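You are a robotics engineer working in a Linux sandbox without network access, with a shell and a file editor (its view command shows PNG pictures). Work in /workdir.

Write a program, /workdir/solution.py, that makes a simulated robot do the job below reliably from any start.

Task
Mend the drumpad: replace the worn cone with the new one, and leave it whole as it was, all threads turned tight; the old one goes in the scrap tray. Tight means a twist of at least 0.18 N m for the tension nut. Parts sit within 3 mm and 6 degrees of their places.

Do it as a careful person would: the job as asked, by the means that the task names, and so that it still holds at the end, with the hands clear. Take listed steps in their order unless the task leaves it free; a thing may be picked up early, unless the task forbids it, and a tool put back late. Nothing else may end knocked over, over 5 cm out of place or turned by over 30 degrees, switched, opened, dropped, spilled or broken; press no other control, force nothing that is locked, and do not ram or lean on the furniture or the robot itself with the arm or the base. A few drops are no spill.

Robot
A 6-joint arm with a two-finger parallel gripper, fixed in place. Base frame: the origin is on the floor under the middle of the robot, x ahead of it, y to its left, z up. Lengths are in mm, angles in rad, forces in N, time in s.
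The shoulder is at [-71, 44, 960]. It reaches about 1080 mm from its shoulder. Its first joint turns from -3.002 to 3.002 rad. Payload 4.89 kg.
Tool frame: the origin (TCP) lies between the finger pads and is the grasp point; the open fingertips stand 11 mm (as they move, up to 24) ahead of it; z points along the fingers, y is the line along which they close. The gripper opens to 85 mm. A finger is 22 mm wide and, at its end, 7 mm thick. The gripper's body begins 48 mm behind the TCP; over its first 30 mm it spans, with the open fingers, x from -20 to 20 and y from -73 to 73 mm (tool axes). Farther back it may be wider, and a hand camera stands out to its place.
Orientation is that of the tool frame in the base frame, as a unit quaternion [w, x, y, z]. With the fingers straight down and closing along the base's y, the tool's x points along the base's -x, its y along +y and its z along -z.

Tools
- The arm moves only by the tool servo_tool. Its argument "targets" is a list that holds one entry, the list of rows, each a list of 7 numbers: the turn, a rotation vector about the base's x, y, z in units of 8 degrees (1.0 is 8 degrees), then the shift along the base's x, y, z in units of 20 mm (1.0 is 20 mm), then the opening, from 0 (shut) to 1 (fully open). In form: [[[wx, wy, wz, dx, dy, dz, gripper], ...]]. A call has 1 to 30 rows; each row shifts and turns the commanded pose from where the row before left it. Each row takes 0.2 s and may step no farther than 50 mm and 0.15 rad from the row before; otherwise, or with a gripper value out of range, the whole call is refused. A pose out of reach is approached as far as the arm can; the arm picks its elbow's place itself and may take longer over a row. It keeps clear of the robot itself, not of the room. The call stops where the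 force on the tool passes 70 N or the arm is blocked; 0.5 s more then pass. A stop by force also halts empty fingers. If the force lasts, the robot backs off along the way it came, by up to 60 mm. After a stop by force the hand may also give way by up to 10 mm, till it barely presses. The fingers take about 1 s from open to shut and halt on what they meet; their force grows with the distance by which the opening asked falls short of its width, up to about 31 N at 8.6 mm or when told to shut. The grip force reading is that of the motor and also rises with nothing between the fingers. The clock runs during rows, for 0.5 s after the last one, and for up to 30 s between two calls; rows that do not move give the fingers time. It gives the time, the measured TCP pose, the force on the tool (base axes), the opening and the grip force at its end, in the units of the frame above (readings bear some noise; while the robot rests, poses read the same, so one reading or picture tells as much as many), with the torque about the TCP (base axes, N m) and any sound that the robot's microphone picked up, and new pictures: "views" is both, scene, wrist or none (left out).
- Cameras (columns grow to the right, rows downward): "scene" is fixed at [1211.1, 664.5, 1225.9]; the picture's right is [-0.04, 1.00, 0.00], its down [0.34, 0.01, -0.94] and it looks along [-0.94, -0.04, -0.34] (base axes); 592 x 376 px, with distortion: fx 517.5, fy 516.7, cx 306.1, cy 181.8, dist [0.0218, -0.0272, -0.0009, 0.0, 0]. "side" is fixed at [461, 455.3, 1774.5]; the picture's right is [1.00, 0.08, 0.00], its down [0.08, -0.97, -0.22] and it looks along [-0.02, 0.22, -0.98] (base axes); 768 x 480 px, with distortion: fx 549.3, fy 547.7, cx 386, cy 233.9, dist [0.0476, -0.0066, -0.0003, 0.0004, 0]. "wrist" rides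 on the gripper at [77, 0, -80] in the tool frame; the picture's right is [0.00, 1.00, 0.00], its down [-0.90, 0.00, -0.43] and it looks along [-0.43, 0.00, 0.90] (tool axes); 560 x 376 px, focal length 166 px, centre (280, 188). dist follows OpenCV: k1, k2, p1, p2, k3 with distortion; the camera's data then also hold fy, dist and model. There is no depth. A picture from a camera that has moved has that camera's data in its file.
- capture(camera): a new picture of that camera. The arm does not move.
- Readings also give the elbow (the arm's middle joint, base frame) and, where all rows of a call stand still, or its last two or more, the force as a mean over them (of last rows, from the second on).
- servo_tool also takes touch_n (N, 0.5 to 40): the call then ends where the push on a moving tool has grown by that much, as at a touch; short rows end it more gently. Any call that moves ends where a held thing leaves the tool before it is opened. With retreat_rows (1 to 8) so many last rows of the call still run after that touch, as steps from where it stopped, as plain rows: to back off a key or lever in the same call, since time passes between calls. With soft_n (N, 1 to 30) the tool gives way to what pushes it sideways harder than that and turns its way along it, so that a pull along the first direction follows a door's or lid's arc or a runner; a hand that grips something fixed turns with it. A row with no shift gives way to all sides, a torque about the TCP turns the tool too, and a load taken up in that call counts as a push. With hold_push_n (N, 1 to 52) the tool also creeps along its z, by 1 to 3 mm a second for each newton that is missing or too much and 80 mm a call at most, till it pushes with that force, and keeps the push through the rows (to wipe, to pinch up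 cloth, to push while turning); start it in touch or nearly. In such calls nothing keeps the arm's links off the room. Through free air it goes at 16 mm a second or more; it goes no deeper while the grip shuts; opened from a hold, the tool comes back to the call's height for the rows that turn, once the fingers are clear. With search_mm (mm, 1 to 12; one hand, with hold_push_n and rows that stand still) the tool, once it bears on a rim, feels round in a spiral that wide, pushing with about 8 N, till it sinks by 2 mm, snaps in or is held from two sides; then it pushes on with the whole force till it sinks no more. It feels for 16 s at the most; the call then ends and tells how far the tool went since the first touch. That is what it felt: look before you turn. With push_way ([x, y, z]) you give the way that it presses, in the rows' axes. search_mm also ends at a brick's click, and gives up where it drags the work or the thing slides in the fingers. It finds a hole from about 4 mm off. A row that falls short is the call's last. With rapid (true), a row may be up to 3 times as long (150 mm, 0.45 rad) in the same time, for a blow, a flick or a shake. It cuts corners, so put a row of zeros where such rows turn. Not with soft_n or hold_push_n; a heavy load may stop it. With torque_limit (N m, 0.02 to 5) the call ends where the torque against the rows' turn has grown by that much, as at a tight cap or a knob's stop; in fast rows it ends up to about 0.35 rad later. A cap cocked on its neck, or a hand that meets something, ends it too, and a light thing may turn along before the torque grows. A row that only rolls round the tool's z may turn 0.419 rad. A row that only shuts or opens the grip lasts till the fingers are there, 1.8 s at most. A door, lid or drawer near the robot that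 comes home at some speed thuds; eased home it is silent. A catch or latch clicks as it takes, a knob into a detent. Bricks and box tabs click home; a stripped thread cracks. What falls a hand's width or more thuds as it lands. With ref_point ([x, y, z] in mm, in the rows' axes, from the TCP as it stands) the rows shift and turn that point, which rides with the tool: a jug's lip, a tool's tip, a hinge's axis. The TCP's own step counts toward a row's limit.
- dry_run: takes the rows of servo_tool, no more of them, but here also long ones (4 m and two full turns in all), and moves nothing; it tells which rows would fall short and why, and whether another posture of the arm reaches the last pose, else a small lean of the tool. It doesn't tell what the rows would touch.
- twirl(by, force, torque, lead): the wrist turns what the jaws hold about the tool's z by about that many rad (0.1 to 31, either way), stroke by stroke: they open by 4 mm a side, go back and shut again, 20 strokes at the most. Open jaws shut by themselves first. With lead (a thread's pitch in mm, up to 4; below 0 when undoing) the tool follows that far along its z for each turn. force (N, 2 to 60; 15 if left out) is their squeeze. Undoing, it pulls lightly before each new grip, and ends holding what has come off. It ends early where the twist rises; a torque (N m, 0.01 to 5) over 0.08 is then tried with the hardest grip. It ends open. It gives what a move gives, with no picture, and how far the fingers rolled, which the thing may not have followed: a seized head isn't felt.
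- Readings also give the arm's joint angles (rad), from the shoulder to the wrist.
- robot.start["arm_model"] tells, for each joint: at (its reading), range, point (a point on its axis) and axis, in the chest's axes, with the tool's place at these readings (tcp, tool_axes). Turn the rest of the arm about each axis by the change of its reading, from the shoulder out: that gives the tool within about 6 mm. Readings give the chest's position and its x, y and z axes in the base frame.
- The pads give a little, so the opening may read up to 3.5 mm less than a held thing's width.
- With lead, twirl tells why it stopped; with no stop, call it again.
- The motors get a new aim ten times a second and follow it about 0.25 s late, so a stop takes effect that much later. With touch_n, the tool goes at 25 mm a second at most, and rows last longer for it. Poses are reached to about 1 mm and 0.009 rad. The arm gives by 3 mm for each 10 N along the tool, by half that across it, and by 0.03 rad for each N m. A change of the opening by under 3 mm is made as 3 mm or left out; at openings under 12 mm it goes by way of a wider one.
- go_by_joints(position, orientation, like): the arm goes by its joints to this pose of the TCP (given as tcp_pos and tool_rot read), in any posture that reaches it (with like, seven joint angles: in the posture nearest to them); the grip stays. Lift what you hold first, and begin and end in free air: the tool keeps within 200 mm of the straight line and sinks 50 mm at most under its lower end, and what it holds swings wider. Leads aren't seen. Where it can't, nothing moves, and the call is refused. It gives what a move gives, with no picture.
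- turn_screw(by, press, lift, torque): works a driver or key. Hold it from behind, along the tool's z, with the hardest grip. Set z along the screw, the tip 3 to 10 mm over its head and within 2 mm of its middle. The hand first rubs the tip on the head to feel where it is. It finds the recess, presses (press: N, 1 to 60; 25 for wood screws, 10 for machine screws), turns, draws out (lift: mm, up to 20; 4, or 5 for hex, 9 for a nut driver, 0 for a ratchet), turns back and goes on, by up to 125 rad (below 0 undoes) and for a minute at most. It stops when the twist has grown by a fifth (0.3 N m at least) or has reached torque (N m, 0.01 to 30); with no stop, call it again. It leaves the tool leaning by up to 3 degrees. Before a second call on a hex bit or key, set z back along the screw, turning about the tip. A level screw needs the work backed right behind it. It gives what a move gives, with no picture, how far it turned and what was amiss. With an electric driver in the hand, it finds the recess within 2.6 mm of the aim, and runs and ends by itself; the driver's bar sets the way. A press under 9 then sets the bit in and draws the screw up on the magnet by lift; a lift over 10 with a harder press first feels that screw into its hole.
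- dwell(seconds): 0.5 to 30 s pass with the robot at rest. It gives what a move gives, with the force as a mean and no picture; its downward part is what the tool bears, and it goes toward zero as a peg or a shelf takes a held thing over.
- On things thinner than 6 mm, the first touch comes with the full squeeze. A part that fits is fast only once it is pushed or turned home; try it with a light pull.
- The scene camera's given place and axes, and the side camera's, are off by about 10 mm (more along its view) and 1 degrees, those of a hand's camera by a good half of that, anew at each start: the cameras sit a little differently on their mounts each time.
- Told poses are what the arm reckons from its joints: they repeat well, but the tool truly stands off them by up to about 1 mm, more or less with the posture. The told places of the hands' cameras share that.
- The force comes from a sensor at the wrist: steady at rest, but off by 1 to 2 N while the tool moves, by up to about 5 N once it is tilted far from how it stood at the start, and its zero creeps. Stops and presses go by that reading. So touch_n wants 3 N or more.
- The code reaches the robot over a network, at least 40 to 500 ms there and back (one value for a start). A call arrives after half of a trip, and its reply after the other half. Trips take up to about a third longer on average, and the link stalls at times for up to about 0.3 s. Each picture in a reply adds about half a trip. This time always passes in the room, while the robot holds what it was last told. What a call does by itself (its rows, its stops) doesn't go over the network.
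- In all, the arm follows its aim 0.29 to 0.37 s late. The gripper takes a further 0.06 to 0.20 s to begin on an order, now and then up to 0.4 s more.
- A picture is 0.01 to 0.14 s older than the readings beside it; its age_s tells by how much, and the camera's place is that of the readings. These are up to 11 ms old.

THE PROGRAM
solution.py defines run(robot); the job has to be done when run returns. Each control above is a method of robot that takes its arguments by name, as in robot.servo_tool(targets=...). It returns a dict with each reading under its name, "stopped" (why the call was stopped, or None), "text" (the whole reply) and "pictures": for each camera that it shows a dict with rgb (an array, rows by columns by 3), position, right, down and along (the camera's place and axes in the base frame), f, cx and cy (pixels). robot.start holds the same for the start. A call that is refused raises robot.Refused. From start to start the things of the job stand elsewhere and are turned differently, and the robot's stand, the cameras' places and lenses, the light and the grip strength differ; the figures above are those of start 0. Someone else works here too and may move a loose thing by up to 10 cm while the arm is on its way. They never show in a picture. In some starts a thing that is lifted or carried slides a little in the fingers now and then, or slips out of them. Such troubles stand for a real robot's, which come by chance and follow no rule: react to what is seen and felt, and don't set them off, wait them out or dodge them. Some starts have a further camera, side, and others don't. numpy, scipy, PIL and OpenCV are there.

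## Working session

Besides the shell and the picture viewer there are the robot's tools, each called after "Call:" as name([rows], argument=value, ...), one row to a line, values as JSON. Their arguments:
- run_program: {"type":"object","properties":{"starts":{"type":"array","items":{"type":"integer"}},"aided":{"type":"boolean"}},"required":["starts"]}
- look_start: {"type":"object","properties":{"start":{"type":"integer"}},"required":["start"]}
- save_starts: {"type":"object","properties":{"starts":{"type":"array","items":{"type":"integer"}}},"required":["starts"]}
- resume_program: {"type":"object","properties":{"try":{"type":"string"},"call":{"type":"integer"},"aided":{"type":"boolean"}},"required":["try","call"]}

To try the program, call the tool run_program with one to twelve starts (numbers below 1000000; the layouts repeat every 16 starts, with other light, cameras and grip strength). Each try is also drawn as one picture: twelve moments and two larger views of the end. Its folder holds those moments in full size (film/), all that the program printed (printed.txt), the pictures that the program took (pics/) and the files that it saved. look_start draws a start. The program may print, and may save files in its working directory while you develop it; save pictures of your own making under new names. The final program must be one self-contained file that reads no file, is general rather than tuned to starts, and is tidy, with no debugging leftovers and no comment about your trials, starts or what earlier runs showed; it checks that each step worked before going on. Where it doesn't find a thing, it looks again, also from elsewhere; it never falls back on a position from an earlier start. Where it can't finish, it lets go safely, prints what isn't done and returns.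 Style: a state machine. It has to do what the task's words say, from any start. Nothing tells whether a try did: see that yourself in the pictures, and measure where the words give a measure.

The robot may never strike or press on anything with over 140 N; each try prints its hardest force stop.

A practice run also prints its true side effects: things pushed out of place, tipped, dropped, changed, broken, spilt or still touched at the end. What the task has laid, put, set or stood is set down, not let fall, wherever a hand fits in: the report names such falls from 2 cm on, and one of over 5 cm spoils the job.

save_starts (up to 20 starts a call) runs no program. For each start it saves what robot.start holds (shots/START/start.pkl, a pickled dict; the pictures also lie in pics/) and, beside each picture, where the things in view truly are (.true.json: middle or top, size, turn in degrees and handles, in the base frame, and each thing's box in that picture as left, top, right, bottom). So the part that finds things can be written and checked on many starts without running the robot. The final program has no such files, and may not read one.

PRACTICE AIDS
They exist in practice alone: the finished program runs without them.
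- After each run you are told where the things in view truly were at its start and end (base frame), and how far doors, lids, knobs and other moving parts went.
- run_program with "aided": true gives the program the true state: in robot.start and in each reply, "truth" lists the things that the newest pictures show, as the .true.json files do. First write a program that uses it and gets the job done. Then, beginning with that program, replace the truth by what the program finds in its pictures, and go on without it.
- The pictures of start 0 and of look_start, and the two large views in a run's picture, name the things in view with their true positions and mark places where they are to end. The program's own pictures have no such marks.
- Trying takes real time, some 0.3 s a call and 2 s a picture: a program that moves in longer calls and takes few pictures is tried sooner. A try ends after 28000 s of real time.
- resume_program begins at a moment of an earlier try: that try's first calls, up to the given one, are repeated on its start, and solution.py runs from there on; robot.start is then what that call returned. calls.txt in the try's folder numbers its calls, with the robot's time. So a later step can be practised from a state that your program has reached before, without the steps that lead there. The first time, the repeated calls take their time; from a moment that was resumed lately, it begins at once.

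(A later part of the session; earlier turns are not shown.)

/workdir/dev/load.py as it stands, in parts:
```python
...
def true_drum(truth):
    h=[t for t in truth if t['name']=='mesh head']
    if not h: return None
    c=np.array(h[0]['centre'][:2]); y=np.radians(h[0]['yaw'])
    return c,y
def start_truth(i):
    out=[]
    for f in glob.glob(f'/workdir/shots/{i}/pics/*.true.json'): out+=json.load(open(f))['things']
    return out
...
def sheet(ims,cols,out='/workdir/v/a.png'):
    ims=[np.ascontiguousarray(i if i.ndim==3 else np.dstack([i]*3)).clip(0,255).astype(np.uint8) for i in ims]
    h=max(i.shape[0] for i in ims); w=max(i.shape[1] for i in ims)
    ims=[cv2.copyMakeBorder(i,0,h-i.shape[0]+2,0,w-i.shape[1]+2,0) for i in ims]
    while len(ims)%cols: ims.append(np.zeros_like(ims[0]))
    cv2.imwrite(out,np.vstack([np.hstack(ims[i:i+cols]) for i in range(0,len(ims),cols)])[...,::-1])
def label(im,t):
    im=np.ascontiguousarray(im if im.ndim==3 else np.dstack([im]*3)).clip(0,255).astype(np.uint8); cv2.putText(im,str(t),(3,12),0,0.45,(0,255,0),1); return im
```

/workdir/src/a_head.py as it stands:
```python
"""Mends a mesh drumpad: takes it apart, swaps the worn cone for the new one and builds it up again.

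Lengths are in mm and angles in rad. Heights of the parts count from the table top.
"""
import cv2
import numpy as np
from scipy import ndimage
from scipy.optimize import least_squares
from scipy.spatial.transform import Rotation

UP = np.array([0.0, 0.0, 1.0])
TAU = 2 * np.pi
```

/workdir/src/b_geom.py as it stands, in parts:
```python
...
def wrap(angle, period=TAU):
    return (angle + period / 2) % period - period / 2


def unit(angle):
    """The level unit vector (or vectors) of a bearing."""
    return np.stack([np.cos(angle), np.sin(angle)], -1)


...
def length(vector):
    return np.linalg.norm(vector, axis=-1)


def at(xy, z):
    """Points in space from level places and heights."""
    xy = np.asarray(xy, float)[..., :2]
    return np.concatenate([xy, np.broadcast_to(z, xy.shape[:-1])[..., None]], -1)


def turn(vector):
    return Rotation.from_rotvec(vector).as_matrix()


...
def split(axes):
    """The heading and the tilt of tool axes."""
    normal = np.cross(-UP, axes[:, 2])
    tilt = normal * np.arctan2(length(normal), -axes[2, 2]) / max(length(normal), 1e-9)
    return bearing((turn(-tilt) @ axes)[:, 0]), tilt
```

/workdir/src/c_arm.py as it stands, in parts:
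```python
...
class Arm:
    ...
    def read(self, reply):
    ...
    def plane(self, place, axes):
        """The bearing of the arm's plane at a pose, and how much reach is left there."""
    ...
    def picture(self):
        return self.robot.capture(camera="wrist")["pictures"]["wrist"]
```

```bash
cd /workdir; cat > src/d_view.py <<'E'


# ---------------------------------------------------------------- pictures

class View:
    """A picture with its camera. A mount is a correction of the camera: a shift and a turn in its own axes."""

    def __init__(self, picture, mount=None, width=None):
        self.rgb = np.ascontiguousarray(picture["rgb"], np.float32)
        self.light = np.log(self.rgb.mean(2) + 12.0)
        self.told_place = np.array(picture["position"], float)
        self.told_axes = np.array([picture[name] for name in ("right", "down", "along")], float).T
        self.focal = np.array([picture["f"], picture.get("fy", picture["f"])])
        self.middle = np.array([picture["cx"], picture["cy"]])
        self.dist = picture.get("dist", np.zeros(5))
        self.remount(np.zeros(6) if mount is None else mount)
        self.clear = np.ones(self.light.shape, np.float32)
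        if width is not None:
            self.hide_fingers(width)

    def remount(self, mount):
        self.place = self.told_place + self.told_axes @ mount[:3]
        self.axes = self.told_axes @ turn(mount[3:])

    def hide_fingers(self, width):
        """Marks the part of a wrist picture that the gripper covers."""
        half = width / 2
        for side in (-1, 1):
            outline = [(x, side * y, z) for x in (-15, 15)
                       for y, z in ((half - 3, 27), (half + 11, 27), (half - 3, -22), (half + 34, -14), (80, -45), (25, -48))]
            self.hide(outline)
        self.hide([(x, y, z) for x in (-30, 38) for y in (-45, 45) for z in (-46, -60)])

    def hide(self, tool_points):
        local = (np.array(tool_points, float) - CAMERA_PLACE) @ CAMERA_AXES
        pixels = self.pixels(self.told_place + local @ self.told_axes.T)
        cv2.fillConvexPoly(self.clear, cv2.convexHull(pixels.astype(np.int32)), 0.0)

    def pixels(self, points):
        local = (points - self.place) @ self.axes
        depth = np.maximum(local[..., 2], 1.0)
        x, y = np.clip(local[..., 0] / depth, -2, 2), np.clip(local[..., 1] / depth, -2, 2)
        k1, k2, p1, p2, k3 = self.dist
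        r2 = np.minimum(x * x + y * y, 1.0)
        gain = 1 + r2 * (k1 + r2 * (k2 + r2 * k3))
        bent = np.stack([x * gain + 2 * p1 * x * y + p2 * (r2 + 2 * x * x),
                         y * gain + 2 * p2 * x * y + p1 * (r2 + 2 * y * y)], -1)
        return bent * self.focal + self.middle - 0.5

    def on_level(self, pixels, z):
        """Where the rays of wrist camera pixels meet a level plane."""
        rays = at((pixels + 0.5 - self.middle) / self.focal, 1.0) @ self.axes.T
        return self.place + rays * ((z - self.place[2]) / np.minimum(rays[..., 2], -1e-3))[..., None]

    def sample(self, image, points):
        """An image's values at points in space."""
        pixels = self.pixels(points).astype(np.float32).reshape(-1, points.shape[-2], 2)
        values = cv2.remap(image, pixels, None, cv2.INTER_LINEAR, borderMode=cv2.BORDER_CONSTANT, borderValue=0)
        return values.reshape(points.shape[:-1] + image.shape[2:])

    def sees(self, points):
        return self.sample(self.clear, points) > 0.99


def grid(centre, half, step):
    """Level places on a square grid, rows along y and columns along x."""
    ticks = np.arange(-round(half / step), round(half / step) + 1) * step
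    return np.stack(np.meshgrid(ticks, ticks), -1) + np.asarray(centre)[:2]


def shifted(image, offset):
    """An image of a grid, read at an offset in cells."""
    matrix = np.array([[1, 0, -offset[0]], [0, 1, -offset[1]]], np.float32)
    return cv2.warpAffine(image, matrix, image.shape[1::-1], borderValue=np.nan)


def peak(score, places):
    index = np.unravel_index(np.argmax(score), score.shape)
    return places[index], float(score[index])


def ring_score(view, places, z):
    """How much each place of a grid looks like the middle of a dark hoop round a light mesh."""
    step = places[0, 1, 0] - places[0, 0, 0]
    light = np.where(view.sees(at(places, z)), view.sample(view.light, at(places, z)), np.nan).astype(np.float32)
    inside = cv2.blur(light, (3, 3))
    contrasts = []
    for way in unit(np.arange(20) * TAU / 20) / step:
        ring = np.fmin(shifted(light, way * (HOOP_RADIUS - 4)), shifted(light, way * (HOOP_RADIUS - 1)))
        contrasts.append(np.minimum(shifted(inside, way * 62), shifted(inside, way * 32)) - ring)
    contrasts = np.sort(np.nan_to_num(np.minimum(contrasts, 0.9)), axis=0)
    return np.maximum(contrasts[1:10].mean(0), 0.0)
E
cat >> src/a_head.py <<'E'

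CAMERA_PLACE = np.array([77.0, 0.0, -80.0])
CAMERA_AXES = np.array([[0.0, 1.0, 0.0], [-0.903, 0.0, -0.43], [-0.43, 0.0, 0.903]]).T

TABLE_GUESS = 740.0
HOOP_RADIUS = 87.0
E
cat > dev/t1.py <<'E'
exec(open('/workdir/dev/load.py').read())
P=grid((60,0),1100,4)
for i in range(48):
    s=pickle.load(open(f'/workdir/shots/{i}/start.pkl','rb')); c,yaw=true_drum(start_truth(i))
    line=f'{i:2d}'; t=time.time()
    for cam in ('scene','side','wrist'):
        v=View(s['pictures'][cam],width=85 if cam=='wrist' else None)
        sc=ring_score(v,P,TABLE_GUESS+73)
        near=length(P-c)<70
        p,a=peak(sc*near,P); q,b=peak(sc*~near,P)
        line+=f' | {cam} {a:.2f} off {length(p-c):4.0f} other {b:.2f} {"!!" if b>a*0.8 else "  "}'
    print(line,round(time.time()-t,1))
E
python dev/t1.py
```

```text
 0 | scene 0.00 off 2341 other 0.00    | side 0.00 off 2341 other 0.00    | wrist 0.00 off 2341 other 0.00    0.5
 1 | scene 0.00 off 2364 other 0.00    | side 0.00 off 2364 other 0.00    | wrist 0.00 off 2364 other 0.00    0.4
 2 | scene 0.00 off 2291 other 0.00    | side 0.00 off 2291 other 0.00    | wrist 0.00 off 2291 other 0.00    0.4
 3 | scene 0.00 off 2353 other 0.13 !! | side 0.00 off 2353 other 0.00    | wrist 0.00 off 2353 other 0.00    0.4
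 4 | scene 0.00 off 2304 other 0.00    | side 0.00 off 2304 other 0.00    | wrist 0.00 off 2304 other 0.00    0.4
 5 | scene 0.00 off 2254 other 0.00    | side 0.00 off 2254 other 0.00    | wrist 0.00 off 2254 other 0.00    0.4
 6 | scene 0.00 off 2254 other 0.00    | side 0.00 off 2254 other 0.00    | wrist 0.00 off 2254 other 0.00    0.4
 7 | scene 0.00 off 2353 other 0.00    | side 0.00 off 2353 other 0.00    | wrist 0.00 off 2353 other 0.00    0.4
 8 | scene 0.00 off 2286 other 0.00    | side 0.00 off 2286 other 0.00    | wrist 0.00 off 2286 other 0.00    0.4
 9 | scene 0.00 off 2341 other 0.00    | side 0.00 off 2341 other 0.00    | wrist 0.00 off 2341 other 0.00    0.4
10 | scene 0.00 off 2361 other 0.00    | side 0.00 off 2361 other 0.00    | wrist 0.00 off 2361 other 0.00    0.4
11 | scene 0.00 off 2254 other 0.00    | side 0.00 off 2254 other 0.00    | wrist 0.00 off 2254 other 0.00    0.4
12 | scene 0.00 off 2353 other 0.00    | side 0.00 off 2353 other 0.00    | wrist 0.00 off 2353 other 0.00    0.4
13 | scene 0.00 off 2291 other 0.00    | side 0.00 off 2291 other 0.00    | wrist 0.00 off 2291 other 0.00    0.4
14 | scene 0.88 off   12 other 0.08    | side 0.86 off    9 other 0.20    | wrist 0.00 off 1429 other 0.15 !! 0.4
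15 | scene 0.00 off 2315 other 0.00    | side 0.00 off 2315 other 0.00    | wrist 0.00 off 2315 other 0.00    0.4
16 | scene 0.00 off 2341 other 0.07 !! | side 0.00 off 2341 other 0.00    | wrist 0.00 off 2341 other 0.00    0.4
17 | scene 0.00 off 2364 other 0.00    | side 0.00 off 2364 other 0.00    | wrist 0.00 off 2364 other 0.00    0.4
18 | scene 0.00 off 2291 other 0.10 !! | side 0.00 off 2291 other 0.00    | wrist 0.00 off 2291 other 0.00    0.4
19 | scene 0.00 off 2353 other 0.09 !! | side 0.00 off 2353 other 0.00    | wrist 0.00 off 2353 other 0.00    0.4
20 | scene 0.00 off 2304 other 0.00    | side 0.00 off 2304 other 0.00    | wrist 0.00 off 2304 other 0.00    0.4
21 | scene 0.00 off 2254 other 0.00    | side 0.00 off 2254 other 0.00    | wrist 0.00 off 2254 other 0.00    0.4
22 | scene 0.00 off 2254 other 0.00    | side 0.00 off 2254 other 0.00    | wrist 0.00 off 2254 other 0.00    0.4
23 | scene 0.00 off 2353 other 0.00 !! | side 0.00 off 2353 other 0.00    | wrist 0.00 off 2353 other 0.00    0.4
24 | scene 0.00 off 2286 other 0.00    | side 0.00 off 2286 other 0.00    | wrist 0.00 off 2286 other 0.00    0.4
25 | scene 0.00 off 2340 other 0.00    | side 0.00 off 2340 other 0.00    | wrist 0.00 off 2340 other 0.00    0.4
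26 | scene 0.00 off 2361 other 0.14 !! | side 0.00 off 2361 other 0.00    | wrist 0.00 off 2361 other 0.00    0.4
27 | scene 0.00 off 2254 other 0.00    | side 0.00 off 2254 other 0.00    | wrist 0.00 off 2254 other 0.00    0.4
28 | scene 0.00 off 2353 other 0.00    | side 0.00 off 2353 other 0.00    | wrist 0.00 off 2353 other 0.00    0.4
29 | scene 0.00 off 2291 other 0.10 !! | side 0.00 off 2291 other 0.00    | wrist 0.00 off 2291 other 0.00    0.5
30 | scene 0.00 off 1429 other 0.00    | side 0.80 off    9 other 0.07    | wrist 0.00 off 1429 other 0.01 !! 0.4
31 | scene 0.00 off 2315 other 0.00    | side 0.00 off 2315 other 0.00    | wrist 0.00 off 2315 other 0.00    0.4
32 | scene 0.00 off 2340 other 0.00    | side 0.00 off 2340 other 0.00    | wrist 0.00 off 2340 other 0.00    0.4
33 | scene 0.00 off 2364 other 0.00    | side 0.00 off 2364 other 0.00    | wrist 0.00 off 2364 other 0.00    0.4
34 | scene 0.00 off 2291 other 0.00    | side 0.00 off 2291 other 0.00    | wrist 0.00 off 2291 other 0.00    0.5
35 | scene 0.00 off 2353 other 0.00    | side 0.00 off 2353 other 0.00    | wrist 0.00 off 2353 other 0.00    0.4
36 | scene 0.00 off 2303 other 0.00    | side 0.00 off 2303 other 0.00    | wrist 0.00 off 2303 other 0.00    0.4
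37 | scene 0.00 off 2254 other 0.00    | side 0.00 off 2254 other 0.00    | wrist 0.00 off 2254 other 0.00    0.4
38 | scene 0.00 off 2254 other 0.00    | side 0.00 off 2254 other 0.00    | wrist 0.00 off 2254 other 0.00    0.4
39 | scene 0.00 off 2353 other 0.06 !! | side 0.00 off 2353 other 0.00    | wrist 0.00 off 2353 other 0.00    0.4
40 | scene 0.00 off 2286 other 0.00    | side 0.00 off 2286 other 0.00    | wrist 0.00 off 2286 other 0.00    0.4
41 | scene 0.00 off 2340 other 0.00    | side 0.00 off 2340 other 0.00    | wrist 0.00 off 2340 other 0.00    0.4
42 | scene 0.00 off 2361 other 0.11 !! | side 0.00 off 2361 other 0.00    | wrist 0.00 off 2361 other 0.00    0.4
43 | scene 0.00 off 2254 other 0.00    | side 0.00 off 2254 other 0.00    | wrist 0.00 off 2254 other 0.00    0.4
44 | scene 0.00 off 2353 other 0.11 !! | side 0.00 off 2353 other 0.00    | wrist 0.00 off 2353 other 0.00    0.5
45 | scene 0.00 off 2291 other 0.00    | side 0.00 off 2291 other 0.00    | wrist 0.00 off 2291 other 0.00    0.4
46 | scene 0.83 off   36 other 0.19    | side 0.90 off   17 other 0.12    | wrist 0.00 off 1429 other 0.00    0.4
47 | scene 0.00 off 2315 other 0.00    | side 0.00 off 2315 other 0.00    | wrist 0.00 off 2315 other 0.00    0.4
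```

```bash
cd /workdir; sed -i 's/inside = cv2.blur(light, (3, 3))/inside = cv2.GaussianBlur(light, (3, 3), 0)/' src/d_view.py; python dev/t1.py
```

```text
 0 | scene 0.79 off   24 other 0.16    | side 0.84 off   16 other 0.32    | wrist 0.00 off 2341 other 0.67 !! 0.5
 1 | scene 0.62 off   65 other 0.62 !! | side 0.74 off   15 other 0.12    | wrist 0.00 off 2364 other 0.09 !! 0.4
 2 | scene 0.86 off   47 other 0.21    | side 0.90 off    6 other 0.23    | wrist 0.00 off 2291 other 0.26 !! 0.4
 3 | scene 0.88 off   17 other 0.13    | side 0.73 off   12 other 0.13    | wrist 0.00 off 2353 other 0.33 !! 0.4
 4 | scene 0.77 off   57 other 0.13    | side 0.62 off   10 other 0.13    | wrist 0.00 off 2304 other 0.42 !! 0.4
 5 | scene 0.85 off   36 other 0.15    | side 0.66 off   13 other 0.11    | wrist 0.00 off 2254 other 0.38 !! 0.4
 6 | scene 0.84 off   18 other 0.15    | side 0.88 off    6 other 0.09    | wrist 0.47 off   11 other 0.04    0.4
 7 | scene 0.86 off   29 other 0.14    | side 0.70 off    8 other 0.40    | wrist 0.00 off 2353 other 0.17 !! 0.4
 8 | scene 0.72 off   59 other 0.28    | side 0.80 off    4 other 0.08    | wrist 0.00 off 2286 other 0.62 !! 0.4
 9 | scene 0.87 off   13 other 0.14    | side 0.77 off    5 other 0.11    | wrist 0.81 off   14 other 0.31    0.4
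10 | scene 0.74 off   19 other 0.16    | side 0.80 off   16 other 0.10    | wrist 0.00 off 2361 other 0.60 !! 0.4
11 | scene 0.88 off   58 other 0.52    | side 0.88 off   19 other 0.05    | wrist 0.00 off 2254 other 0.63 !! 0.4
12 | scene 0.84 off   25 other 0.10    | side 0.80 off   12 other 0.13    | wrist 0.00 off 2353 other 0.10 !! 0.4
13 | scene 0.84 off   27 other 0.18    | side 0.85 off   10 other 0.18    | wrist 0.00 off 2291 other 0.14 !! 0.4
14 | scene 0.87 off   12 other 0.08    | side 0.86 off    9 other 0.21    | wrist 0.00 off 1429 other 0.15 !! 0.4
15 | scene 0.89 off   38 other 0.10    | side 0.85 off   10 other 0.19    | wrist 0.87 off    9 other 0.09    0.4
16 | scene 0.86 off   17 other 0.23    | side 0.78 off   10 other 0.22    | wrist 0.00 off 2341 other 0.23 !! 0.4
17 | scene 0.84 off   18 other 0.11    | side 0.90 off    3 other 0.19    | wrist 0.00 off 2364 other 0.08 !! 0.4
18 | scene 0.89 off   16 other 0.29    | side 0.78 off   11 other 0.20    | wrist 0.00 off 2291 other 0.07 !! 0.4
19 | scene 0.90 off   18 other 0.13    | side 0.90 off   10 other 0.08    | wrist 0.56 off   18 other 0.83 !! 0.4
20 | scene 0.73 off   30 other 0.20    | side 0.88 off    8 other 0.13    | wrist 0.60 off    7 other 0.32    0.4
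21 | scene 0.86 off   58 other 0.13    | side 0.83 off    9 other 0.09    | wrist 0.82 off    9 other 0.08    0.4
22 | scene 0.87 off    5 other 0.08    | side 0.57 off    2 other 0.07    | wrist 0.00 off 2254 other 0.23 !! 0.4
23 | scene 0.79 off   47 other 0.20    | side 0.90 off    1 other 0.15    | wrist 0.00 off 2353 other 0.77 !! 0.4
24 | scene 0.78 off   30 other 0.08    | side 0.64 off    7 other 0.07    | wrist 0.00 off 2286 other 0.49 !! 0.4
25 | scene 0.83 off   11 other 0.12    | side 0.79 off    1 other 0.08    | wrist 0.89 off    1 other 0.33    0.4
26 | scene 0.88 off    7 other 0.38    | side 0.78 off   15 other 0.16    | wrist 0.15 off    5 other 0.39 !! 0.4
27 | scene 0.87 off   11 other 0.12    | side 0.86 off    2 other 0.11    | wrist 0.84 off    2 other 0.04    0.4
28 | scene 0.86 off   17 other 0.13    | side 0.70 off    3 other 0.08    | wrist 0.81 off    7 other 0.84 !! 0.4
29 | scene 0.85 off    8 other 0.23    | side 0.77 off   17 other 0.33    | wrist 0.00 off 2291 other 0.30 !! 0.4
30 | scene 0.89 off   38 other 0.20    | side 0.81 off    9 other 0.07    | wrist 0.00 off 1429 other 0.05 !! 0.4
31 | scene 0.38 off   50 other 0.42 !! | side 0.81 off    6 other 0.26    | wrist 0.87 off    9 other 0.20    0.4
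32 | scene 0.85 off    7 other 0.13    | side 0.67 off    5 other 0.12    | wrist 0.00 off 2340 other 0.45 !! 0.4
33 | scene 0.82 off   49 other 0.16    | side 0.84 off   15 other 0.17    | wrist 0.00 off 2364 other 0.13 !! 0.4
34 | scene 0.89 off   30 other 0.10    | side 0.77 off   18 other 0.41    | wrist 0.84 off    8 other 0.27    0.4
35 | scene 0.67 off   68 other 0.67 !! | side 0.74 off   14 other 0.20    | wrist 0.00 off 2353 other 0.06 !! 0.4
36 | scene 0.85 off   35 other 0.26    | side 0.75 off    9 other 0.21    | wrist 0.00 off 2303 other 0.12 !! 0.4
37 | scene 0.74 off   45 other 0.14    | side 0.74 off   19 other 0.04    | wrist 0.05 off   20 other 0.35 !! 0.4
38 | scene 0.80 off   34 other 0.12    | side 0.57 off   20 other 0.45    | wrist 0.80 off    6 other 0.64 !! 0.4
39 | scene 0.89 off   29 other 0.13    | side 0.80 off    8 other 0.08    | wrist 0.00 off 2353 other 0.67 !! 0.4
40 | scene 0.76 off   57 other 0.34    | side 0.69 off   12 other 0.05    | wrist 0.18 off   26 other 0.73 !! 0.4
41 | scene 0.90 off   48 other 0.12    | side 0.81 off    9 other 0.24    | wrist 0.04 off   24 other 0.31 !! 0.4
42 | scene 0.88 off   33 other 0.14    | side 0.70 off    5 other 0.17    | wrist 0.00 off 2361 other 0.37 !! 0.4
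43 | scene 0.74 off   14 other 0.08    | side 0.87 off    4 other 0.07    | wrist 0.90 off    5 other 0.57    0.4
44 | scene 0.90 off   12 other 0.24    | side 0.89 off    9 other 0.15    | wrist 0.86 off    1 other 0.83 !! 0.4
45 | scene 0.82 off   44 other 0.11    | side 0.83 off    4 other 0.12    | wrist 0.00 off 2291 other 0.46 !! 0.4
46 | scene 0.83 off   36 other 0.19    | side 0.90 off   17 other 0.12    | wrist 0.66 off   13 other 0.05    0.4
47 | scene 0.89 off   35 other 0.17    | side 0.62 off   10 other 0.21    | wrist 0.00 off 2315 other 0.08 !! 0.4
```

```bash
cd /workdir; python - <<'E'
exec(open('/workdir/dev/load.py').read())
for i in sorted(range(48),key=lambda i:(i%16,i)):
    s=pickle.load(open(f'/workdir/shots/{i}/start.pkl','rb')); T=start_truth(i); c,yaw=true_drum(T)
    Rm=turn(UP*-yaw)[:2,:2]
    def rel(n):
        t=[t for t in T if t['name']==n and 'centre' in t]
        return np.round(Rm@(np.array(t[0]['centre'][:2])-c)) if t else None
    p=np.array(s['tcp_pos'])
    print(i,c,round(np.degrees(yaw)),'tcp r',round(length(p[:2]-(60,0))),'z',p[2],'in drum',np.round(Rm@(p[:2]-c)),'cone',rel('new cone'),'tray',rel('scrap tray'),'poster',rel('leaflet'),len(s['pictures']))
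E
```

```text
0 [436. 717.] 45 tcp r 517 z 1039.9 in drum [-385.  100.] cone [-211.   19.] tray [-141. -106.] poster None 3
16 [436. 717.] 45 tcp r 576 z 1014.5 in drum [-398.  196.] cone [-211.   19.] tray None poster None 3
32 [435. 717.] 45 tcp r 512 z 1014.8 in drum [-383.   90.] cone [-211.   18.] tray [-141. -107.] poster None 3
1 [865. 299.] 0 tcp r 464 z 1103.5 in drum [-371. -462.] cone [-60.  84.] tray None poster None 3
17 [865. 299.] 0 tcp r 609 z 1035.9 in drum [-550.  254.] cone [-60.  84.] tray None poster None 3
33 [865. 299.] 0 tcp r 538 z 1109.1 in drum [-571.  185.] cone [-60.  84.] tray None poster None 3
2 [400. 682.] 45 tcp r 469 z 1027.2 in drum [-458.  146.] cone [  30. -155.] tray [-141.    5.] poster None 3
18 [400. 682.] 45 tcp r 502 z 1012.7 in drum [-263.  -41.] cone [  30. -155.] tray [-141.    4.] poster [-38. 252.] 3
34 [400. 682.] 45 tcp r 539 z 1104.7 in drum [-194. -137.] cone [  30. -155.] tray [-141.    4.] poster None 3
3 [365. 788.] 45 tcp r 487 z 1118.4 in drum [-566.   99.] cone [-129.  130.] tray None poster None 3
19 [365. 788.] 45 tcp r 426 z 1074.9 in drum [-388. -160.] cone [-129.  130.] tray [-178.  -52.] poster None 3
35 [365. 788.] 45 tcp r 530 z 1012.5 in drum [-580.  152.] cone [-129.  130.] tray None poster None 3
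4 [330. 752.] 45 tcp r 573 z 1074.6 in drum [-178. -519.] cone [-223.  111.] tray None poster None 3
20 [330. 752.] 45 tcp r 577 z 1097.4 in drum [-147. -381.] cone [-223.  111.] tray None poster None 3
36 [329. 752.] 45 tcp r 579 z 1085.2 in drum [-565.  215.] cone [-222.  110.] tray None poster None 3
5 [294. 717.] 45 tcp r 519 z 1074.3 in drum [-270.  -15.] cone [-210.   57.] tray [-169.  -70.] poster [-16. 264.] 3
21 [294. 717.] 45 tcp r 540 z 1075.4 in drum [-147. -216.] cone [-210.   57.] tray [-168.  -71.] poster None 3
37 [294. 717.] 45 tcp r 457 z 1053.2 in drum [-217. -380.] cone [-210.   57.] tray [-169.  -70.] poster None 3
6 [294. 717.] 45 tcp r 525 z 1026.1 in drum [-148. -322.] cone [-244.   12.] tray [-151. -107.] poster None 3
22 [294. 717.] 45 tcp r 500 z 1083.5 in drum [-398.   77.] cone [-244.   12.] tray None poster None 3
38 [294. 717.] 45 tcp r 436 z 1100.4 in drum [-282. -148.] cone [-244.   12.] tray [-151. -107.] poster None 3
7 [365. 788.] 45 tcp r 555 z 1080.0 in drum [-483.  132.] cone [-182.   -8.] tray None poster None 3
23 [365. 788.] 45 tcp r 489 z 1117.5 in drum [-312. -505.] cone [-182.   -8.] tray None poster None 3
39 [365. 788.] 45 tcp r 523 z 1015.2 in drum [-349.  -35.] cone [-182.   -8.] tray [-101. -111.] poster None 3
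8 [436. 646.] 45 tcp r 447 z 1045.2 in drum [-364.   75.] cone [-111.   87.] tray [-145. -100.] poster [-47. 257.] 3
24 [436. 646.] 45 tcp r 441 z 1028.7 in drum [-414.  125.] cone [-111.   87.] tray [-145. -100.] poster [-47. 257.] 3
40 [435. 646.] 45 tcp r 501 z 1102.2 in drum [-294. -453.] cone [-110.   86.] tray None poster None 3
9 [436. 717.] 45 tcp r 594 z 1086.3 in drum [-180. -283.] cone [-231.   40.] tray [-211. -123.] poster None 3
25 [435. 717.] 45 tcp r 529 z 1075.7 in drum [-251. -148.] cone [-230.   39.] tray [-209. -123.] poster None 3
41 [435. 717.] 45 tcp r 594 z 1098.9 in drum [-271.   76.] cone [-230.   39.] tray [-209. -123.] poster [-65. 269.] 3
10 [330. 823.] 45 tcp r 442 z 1071.8 in drum [-336. -463.] cone [  95. -121.] tray None poster None 3
26 [330. 823.] 45 tcp r 551 z 1036.1 in drum [-309.  -95.] cone [  95. -121.] tray [-192. -102.] poster None 3
42 [329. 823.] 45 tcp r 515 z 1079.1 in drum [-520.   58.] cone [  96. -122.] tray None poster None 3
11 [294. 717.] 45 tcp r 448 z 1024.5 in drum [-364.  -16.] cone [-76.  81.] tray [-182.  -24.] poster [-83. 251.] 3
27 [294. 717.] 45 tcp r 590 z 1013.8 in drum [-113. -153.] cone [-76.  81.] tray [-182.  -24.] poster [-83. 251.] 3
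43 [294. 717.] 45 tcp r 516 z 1117.7 in drum [-191. -154.] cone [-76.  81.] tray [-182.  -24.] poster None 3
12 [365. 788.] 45 tcp r 510 z 1115.1 in drum [-616.  143.] cone [-196.   73.] tray None poster None 3
28 [365. 788.] 45 tcp r 564 z 1112.9 in drum [-236. -166.] cone [-196.   73.] tray [-174.  -76.] poster None 3
44 [365. 788.] 45 tcp r 407 z 1104.3 in drum [-366. -355.] cone [-196.   73.] tray None poster None 3
13 [400. 682.] 45 tcp r 472 z 1020.1 in drum [-359.   59.] cone [ -82. -122.] tray [-175.   13.] poster [-80. 224.] 3
29 [400. 682.] 45 tcp r 599 z 1089.7 in drum [-463.  298.] cone [ -82. -122.] tray None poster None 3
45 [400. 682.] 45 tcp r 523 z 1102.4 in drum [-265.   11.] cone [ -82. -122.] tray [-175.   13.] poster [-80. 224.] 3
14 [ 349. -765.] -90 tcp r 794 z 1119.5 in drum [ -18. -559.] cone [143. -29.] tray None poster None 3
30 [ 349. -765.] -90 tcp r 505 z 1017.3 in drum [-267. -208.] cone [143. -29.] tray [-170.  -26.] poster None 3
46 [ 349. -765.] -90 tcp r 466 z 1068.8 in drum [-449.   54.] cone [143. -29.] tray [-170.  -26.] poster None 3
15 [765. 349.] 0 tcp r 567 z 1093.5 in drum [-247.  -15.] cone [-65.  92.] tray [-135. -100.] poster [-78. 270.] 3
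31 [765. 349.] 0 tcp r 566 z 1119.4 in drum [-248.  -15.] cone [-65.  92.] tray [-135. -100.] poster [-78. 270.] 3
47 [765. 349.] 0 tcp r 554 z 1028.2 in drum [-309.   39.] cone [-65.  92.] tray [-135. -100.] poster [-78. 270.] 3
```

```bash
cd /workdir; python - <<'E'
exec(open('/workdir/dev/load.py').read())
ims=[]
for r,i in ((9,2),(9,6),(9,10),(9,13),(10,15),(9,8)):
    V=pickle.load(open(f'/workdir/runs/{r:03d}_start{i}/views.pkl','rb'))
    for k in (5,):
        ims.append(label(cv2.resize(V[k][1]['rgb'][20:300,110:450],None,fx=1.9,fy=1.9,interpolation=cv2.INTER_CUBIC),i))
sheet(ims,3)
E
```

```text
(no output)
```

View /workdir/v/a.png

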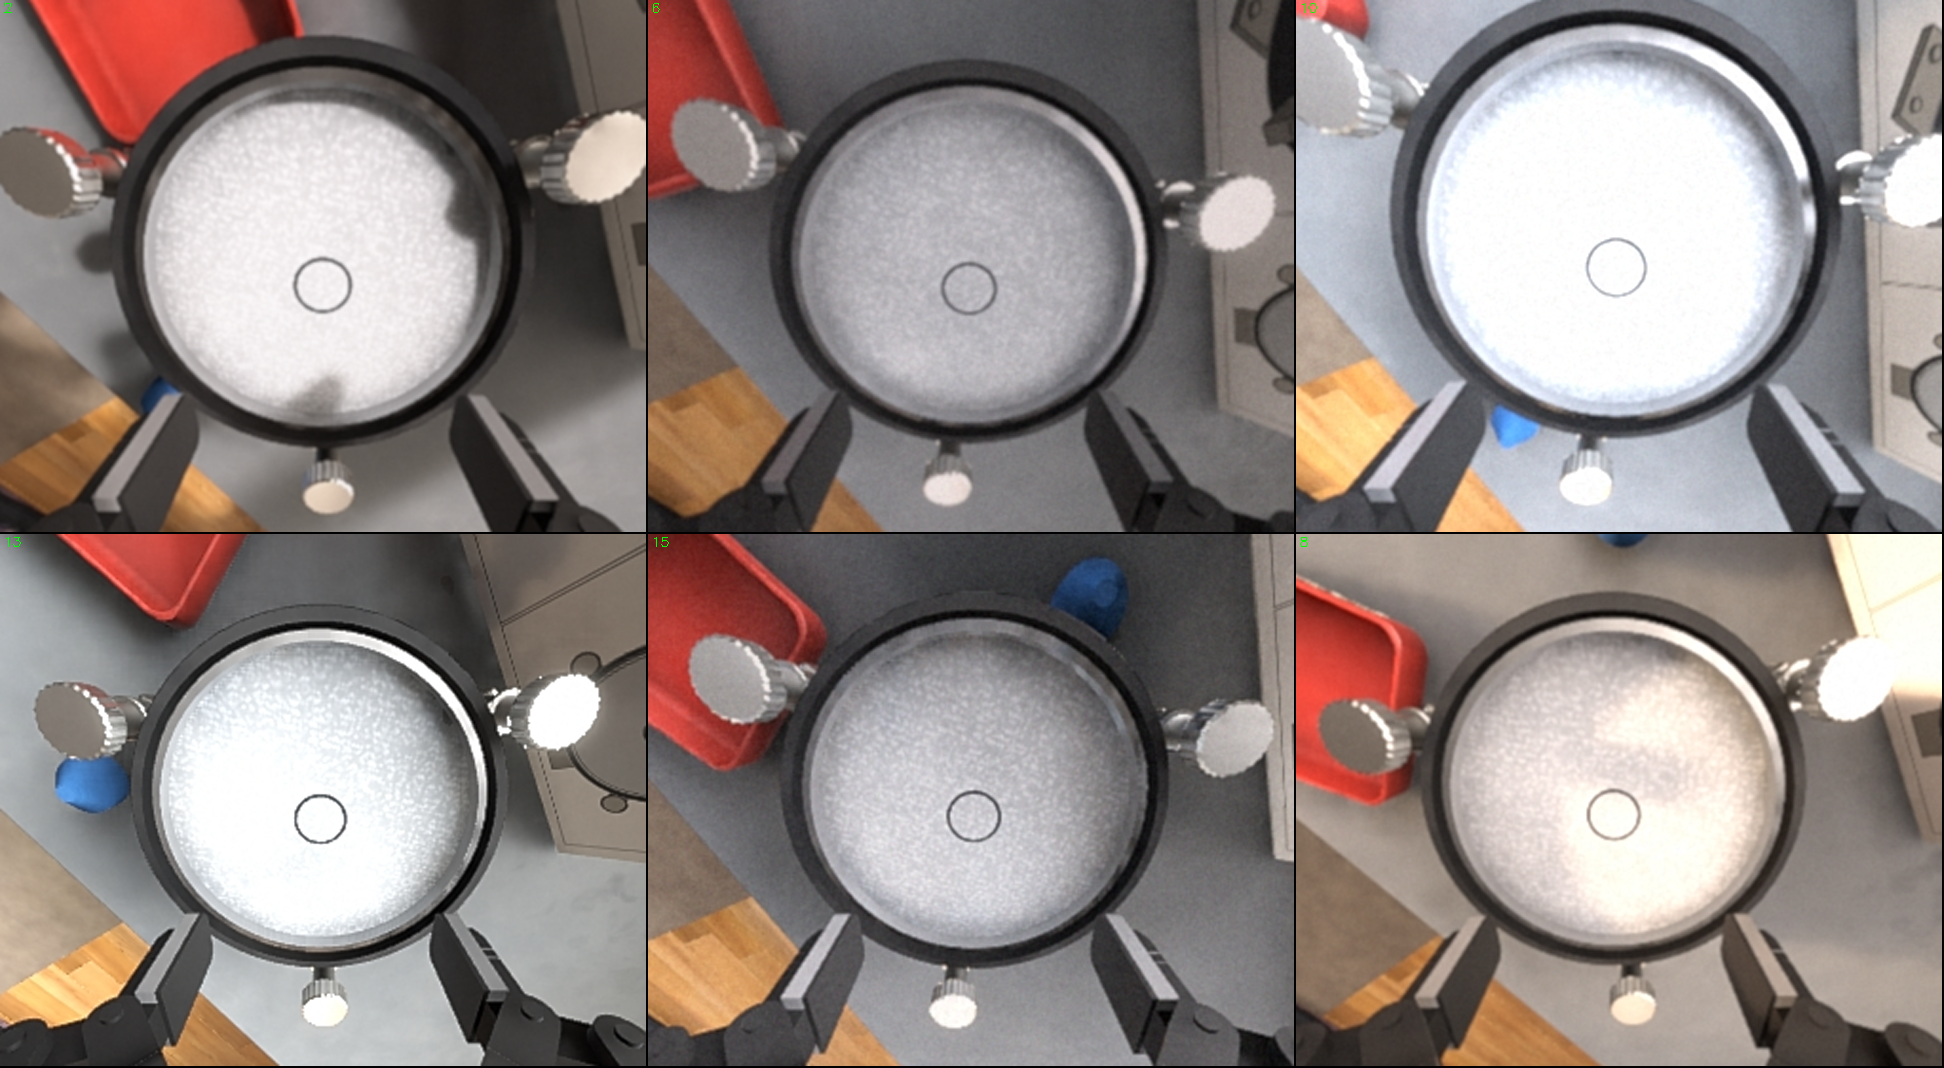

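```bash
cd /workdir; python - <<'E'
s=open('src/a_head.py').read()
s=s[:s.index('TABLE_GUESS')]+'''TABLE_GUESS = 740.0
HOOP_RADIUS, HOOP_TOP = 87.0, 76.0
RIM_RADIUS, RIM_TOP = 80.0, 69.0
SPOT_RADIUS, MESH_HEIGHT = 12.5, 59.6
STUD_CIRCLE, STUD_TOP = 100.0, 76.0
NUT_RADIUS, NUT_LENGTH, NUT_TOP = 13.0, 35.0, 95.0
THIRDS = np.arange(3) * TAU / 3
'''
open('src/a_head.py','w').write(s)
E
cat > src/e_drum.py <<'E'


def circle(centre, radius, angles):
    return at(centre[:2] + np.asarray(radius)[..., None] * unit(angles), centre[2])


def profiles(view, centre, radius, span, kind, count):
    """Strengths of a circle's outline along rays that cross it.

    The kind is "lighter" or "darker" (on the outside), "either", or "line" for a thin dark stroke.
    """
    pixel = max((centre - view.place) @ view.axes[:, 2], 30.0) / view.focal[0]
    reach = int(3 * span / pixel) + 9
    radii = radius + np.arange(-reach, reach + 1) * pixel / 3
    points = circle(centre, radii[None, :], (np.arange(count) * TAU / count)[:, None])
    light = ndimage.gaussian_filter1d(view.sample(view.light, points), 0.7, axis=0, mode="wrap")
    order = 2 if kind == "line" else 1
    strength = ndimage.gaussian_filter1d(light, 2.4, axis=1, order=order) * 3 ** order
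    strength = {"darker": -strength, "either": np.abs(strength)}.get(kind, strength)
    return points[:, 8:-8], (strength * view.sees(points).all(1)[:, None])[:, 8:-8]


def outline(view, centre, radius, span, kind, count=72):
    """Pixels on a circle's outline, near where it is expected, with their weights."""
    points, strength = profiles(view, centre, radius, span, kind, count)
    best = 1 + np.argmax(strength[:, 1:-1], axis=1)
    rays = np.arange(count)
    before, top, after = (strength[rays, best + k] for k in (-1, 0, 1))
    good = (top > 0.012) & (top > before) & (top > after)
    part = np.where(good, (before - after) / (2 * np.minimum(before + after - 2 * top, -1e-9)), 0.0)
    found = points[rays, best] + part[:, None] * (points[rays, best + 1] - points[rays, best])
    return view.pixels(found[good]), np.sqrt(np.minimum(top[good] / 0.06, 1.0))


def misfit(view, pixels, centre, radius):
    """How far outline pixels lie off a circle, in pixels."""
    points = view.on_level(pixels, centre[2])
    return (length(points[:, :2] - centre[:2]) - radius) * view.focal[0] / ((points - view.place) @ view.axes[:, 2])


def circle_score(view, places, z, radius, kind, count=24):
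    """How clearly a circle's outline shows round each place of a grid."""
    step = places[0, 1, 0] - places[0, 0, 0]
    pixel = ((at(places.mean((0, 1)), z) - view.place) @ view.axes[:, 2]) / view.focal[0]
    light = np.where(view.sees(at(places, z)), view.sample(view.light, at(places, z)), np.nan).astype(np.float32)
    gap = max(1.2 * pixel, step)
    strengths = []
    for way in unit(np.arange(count) * TAU / count) / step:
        inner, outer = shifted(light, way * (radius - gap)), shifted(light, way * (radius + gap))
        if kind == "line":
            strengths.append(np.minimum(inner, outer) - shifted(light, way * radius))
        else:
            strengths.append({"lighter": outer - inner, "darker": inner - outer, "either": np.abs(outer - inner)}[kind])
    return np.nan_to_num(np.clip(strengths, -0.1, 0.25)).mean(0)


def spot_of(view, near, z, half):
    """The middle of a drum head, found by its hoop and then by the small circle on its mesh."""
    places = grid(near, half + 100, 2.0)
    rough, ring = peak(ring_score(view, places, z + RIM_TOP - MESH_HEIGHT + 4) * (length(places - near[:2]) < half), places)
    places = grid(rough, 30, 0.5)
    fine, line = peak(circle_score(view, places, z, SPOT_RADIUS, "line") * (length(places - rough) < 12), places)
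    return fine, ring, line


class DrumFit:
    """Fits the drum's place and the wrist camera's mount to pictures taken from several sides."""

    PRIOR = np.array([6.0, 6.0, 6.0, 0.012, 0.012, 0.012, 30.0, 30.0, 30.0, 0.1, 0.7, 0.7, 0.7, 0.7])

    def __init__(self, views, near):
        self.views, self.spread = views, self.PRIOR.copy()
        self.guess = np.array([0, 0, 0, 0, 0, 0, *near[:2], TABLE_GUESS, 0, SPOT_RADIUS, HOOP_RADIUS, RIM_RADIUS, NUT_RADIUS])
        self.values = self.guess.copy()
        spots = [spot_of(view, near, TABLE_GUESS + MESH_HEIGHT, 40)[0] for view in views]
        self.solve([(view, 0, *outline(view, at(spot, TABLE_GUESS + MESH_HEIGHT), SPOT_RADIUS, 2.0, "line"))
                    for view, spot in zip(views, spots)])
        self.refine(3, (3.0, 2.0))
        self.guess[9] = self.values[9] = self.nut_bearing()
        self.refine(6, (2.5, 1.5, 1.2))

    def circles(self, values):
        centre, table = values[6:8], values[8]
        nuts = [(at(centre + STUD_CIRCLE * unit(values[9] + third), table + NUT_TOP), values[13], "either") for third in THIRDS]
        return [(at(centre, table + MESH_HEIGHT), values[10], "line"), (at(centre, table + HOOP_TOP), values[11], "lighter"),
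                (at(centre, table + RIM_TOP), values[12], "darker")] + nuts

    def nut_bearing(self):
        angles = np.arange(240) * TAU / 720
        places = grid(self.values[6:8], 125, 0.7)
        score = sum(circle_score(view, places, self.values[8] + NUT_TOP, NUT_RADIUS, "either") for view in self.views)
        cells = (self.values[6:8] + STUD_CIRCLE * unit(angles[:, None] + THIRDS) - places[0, 0]) / 0.7
        return angles[np.argmax(ndimage.map_coordinates(score, cells.T[::-1], order=1).sum(0))]

    def refine(self, count, spans):
        for span in spans:
            self.solve([(view, k, *outline(view, *ring[:2], span, ring[2], 144 if k in (1, 2) else 48))
                        for view in self.views for k, ring in enumerate(self.circles(self.values)[:count])])

    def solve(self, marks):
        def residuals(values):
            for view in self.views:
                view.remount(values[:6])
            rings = self.circles(values)
            parts = [misfit(view, pixels, *rings[k][:2]) * weights for view, k, pixels, weights in marks]
            return np.concatenate(parts + [(values - self.guess) / self.spread * 0.3])

        fit = least_squares(residuals, self.values, x_scale=self.PRIOR, loss="soft_l1", f_scale=0.3)
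        self.values, self.marks = fit.x, marks
        self.error = float(np.median(np.abs(residuals(fit.x))))

    def set_table(self, z):
        """Takes a felt height of the table; the pictures alone can't tell it from the camera's height."""
        self.guess[8] = self.values[8] = z
        self.spread[8] = 0.003
        self.solve(self.marks)
        self.refine(6, (1.5,))
E
cat > dev/t2.py <<'E'
exec(open('/workdir/dev/load.py').read())
for f in sorted(glob.glob('/workdir/runs/0*_start*/views.pkl')):
    V=pickle.load(open(f,'rb')); c,yaw=true_drum(V[3][4]); t=time.time()
    views=[View(v[1],width=85) for v in V if v[0]=='cal']
    F=DrumFit(views,c+np.array([9.,-7])); z0=F.values[8]
    F.set_table(740.0); v=F.values
    print(f.split('/')[-2][4:].ljust(8),'mount',v[:3],1000*v[3:6],'dc',v[6:8]-c,'z0 %.1f'%z0,'yaw %.2f'%np.degrees(wrap(v[9]-yaw-np.pi/2,TAU/3)),'r',v[10:],'err %.2f'%F.error,'%.1fs'%(time.time()-t))
    rings=F.circles(v)
    print('      spot off', ' '.join(str(np.round(least_squares(lambda p:misfit(w,px,at(p,rings[0][0][2]),v[10])*wt,v[6:8],loss='soft_l1',f_scale=.3).x-v[6:8],2)) for w,k,px,wt in F.marks if k==0),
      'nuts',' '.join(str(np.round(turn(UP*-(v[9]+THIRDS[j]))[:2,:2]@(least_squares(lambda p:np.concatenate([misfit(w,px,at(p,rings[3][0][2]),v[13])*wt for w,k,px,wt in F.marks if k==3+j]),rings[3+j][0][:2],loss='soft_l1',f_scale=.3).x-rings[3+j][0][:2]),2)) for j in range(3)))
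E
python dev/t2.py
```

```text
start0   mount [-9.18 -4.13  1.68] [   4.01   99.3  -176.79] dc [ 0.24 -0.1 ] z0 740.6 yaw 11.09 r [12.98 87.03 80.79 12.24] err 0.15 1.1s
      spot off [ 0.1  -0.02] [0.03 0.21] [0.12 0.  ] [0.12 0.01] nuts [ 0.12 -0.17] [0.07 0.09] [-0.13 -0.09]
start1   mount [-1.06  5.18  4.24] [-4.75 -2.38  7.34] dc [ 0.42 -1.41] z0 718.9 yaw -0.35 r [13.02 87.22 81.17 12.42] err 0.17 1.1s
      spot off [-0.04 -0.03] [-0.07 -0.15] [ 0.14 -0.04] [ 0.05 -0.17] nuts [0.19 0.07] [-0.18 -0.1 ] [-0.37  0.19]
start10  mount [ 1.13  2.8  14.07] [-5.87 -8.22 11.43] dc [-1.31 -0.48] z0 762.4 yaw -1.28 r [12.98 86.91 81.57 13.01] err 0.28 0.9s
      spot off [0. 0.] [ 0.33 -0.01] [ 0.07 -0.06] [0.31 0.06] nuts [-0.4   0.12] [0.19 0.06] [-0.05 -0.08]
start11  mount [ 3.86 -0.79  2.66] [ -5.86 -22.73  45.92] dc [1.14 0.52] z0 731.0 yaw -2.71 r [13.02 87.07 81.23 12.48] err 0.20 1.0s
      spot off [-0.01 -0.04] [ 0.11 -0.22] [ 0.16 -0.05] [ 0.29 -0.13] nuts [-0.53 -0.11] [0.29 0.  ] [-0.27  0.03]
start13  mount [-1.63  1.04 -7.66] [  3.53  19.06 -15.46] dc [-0.56  0.29] z0 729.0 yaw 0.72 r [13.01 87.29 81.31 12.42] err 0.23 0.9s
      spot off [ 0.32 -0.29] [0.11 0.07] [ 0.22 -0.05] [ 0.25 -0.09] nuts [-0.36  0.06] [ 0.2  -0.02] [-0.35 -0.  ]
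start2   mount [ 0.18 -0.79  8.35] [ 4.5  -4.39  6.26] dc [0.2 0.4] z0 705.2 yaw -0.70 r [13.02 86.99 81.37 12.72] err 0.21 1.0s
      spot off [ 0.19 -0.21] [0.12 0.06] [ 0.01 -0.08] [ 0.23 -0.05] nuts [-0.16  0.19] [0.13 0.07] [-0.1  -0.03]
start4   mount [0.75 0.75 0.83] [  9.83   9.01 -34.4 ] dc [-1.21  0.33] z0 746.7 yaw 1.75 r [13.01 87.03 81.46 12.55] err 0.19 1.0s
      spot off [0.06 0.  ] [ 0.21 -0.05] [0.05 0.12] [0.31 0.01] nuts [-0.64 -0.11] [0.21 0.12] [-0.03 -0.09]
start6   mount [ 2.33 -1.87 -0.37] [  6.14 -11.63  41.49] dc [-1.26  1.11] z0 737.3 yaw -2.63 r [13.   86.96 81.73 12.86] err 0.27 0.9s
      spot off [ 0.19 -0.06] [ 0.06 -0.02] [ 0.04 -0.04] [ 0.33 -0.15] nuts [-0.6  -0.17] [ 0.14 -0.04] [-0.08  0.07]
start7   mount [ 2.61 -4.92  1.04] [ -8.4  -14.34   4.61] dc [-1.6 -0.5] z0 753.9 yaw -0.81 r [13.01 86.91 81.59 12.59] err 0.24 0.9s
      spot off [ 0.11 -0.03] [0.18 0.06] [0.06 0.11] [ 0.32 -0.14] nuts [-0.44 -0.44] [0.19 0.09] [0.04 0.08]
start8   mount [ 3.57 -0.51 -5.74] [-6.81 -1.89  0.51] dc [-1.46  0.82] z0 729.2 yaw 0.22 r [13.01 86.96 81.67 12.63] err 0.22 0.9s
      spot off [ 0.22 -0.19] [ 0.2  -0.05] [ 0.11 -0.21] [ 0.35 -0.05] nuts [-0.94  0.2 ] [0.57 0.08] [-0.19 -0.05]
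start9   mount [-1.54  1.72 -6.57] [ 5.47  3.49 -1.84] dc [-1.43  0.44] z0 731.8 yaw -0.16 r [13.04 87.26 81.26 12.6 ] err 0.16 0.9s
      spot off [0.07 0.04] [0.26 0.1 ] [ 0.04 -0.1 ] [ 0.23 -0.05] nuts [-0.23 -0.3 ] [0.15 0.11] [-0.08 -0.05]
start15  mount [-1.83  1.14 -3.18] [-0.1  -3.82 -0.06] dc [ 0.83 -0.28] z0 739.7 yaw -0.00 r [13.05 87.26 81.46 12.94] err 0.18 0.8s
      spot off [0.01 0.09] [ 0.1  -0.12] [ 0.09 -0.1 ] [ 0.22 -0.03] nuts [ 0.03 -0.03] [0.03 0.06] [-0.09 -0.12]
start3   mount [-3.14 -4.09  1.25] [  7.28   9.61 -15.76] dc [0.84 0.  ] z0 677.0 yaw 1.22 r [13.01 87.08 81.49 12.7 ] err 0.25 1.1s
      spot off [ 0.23 -0.07] [0.05 0.04] [ 0.06 -0.22] [ 0.38 -0.07] nuts [-0.33 -0.12] [0.21 0.13] [-0.16 -0.07]
start5   mount [ -4.05  -0.4  -13.75] [  -7.22   72.76 -151.06] dc [-0.99  0.17] z0 720.1 yaw 9.79 r [13.03 87.12 81.43 12.77] err 0.20 1.1s
      spot off [-0.07  0.02] [0.38 0.01] [0.05 0.16] [0.2  0.19] nuts [-0.56  0.21] [0.14 0.06] [ 0.05 -0.07]
```

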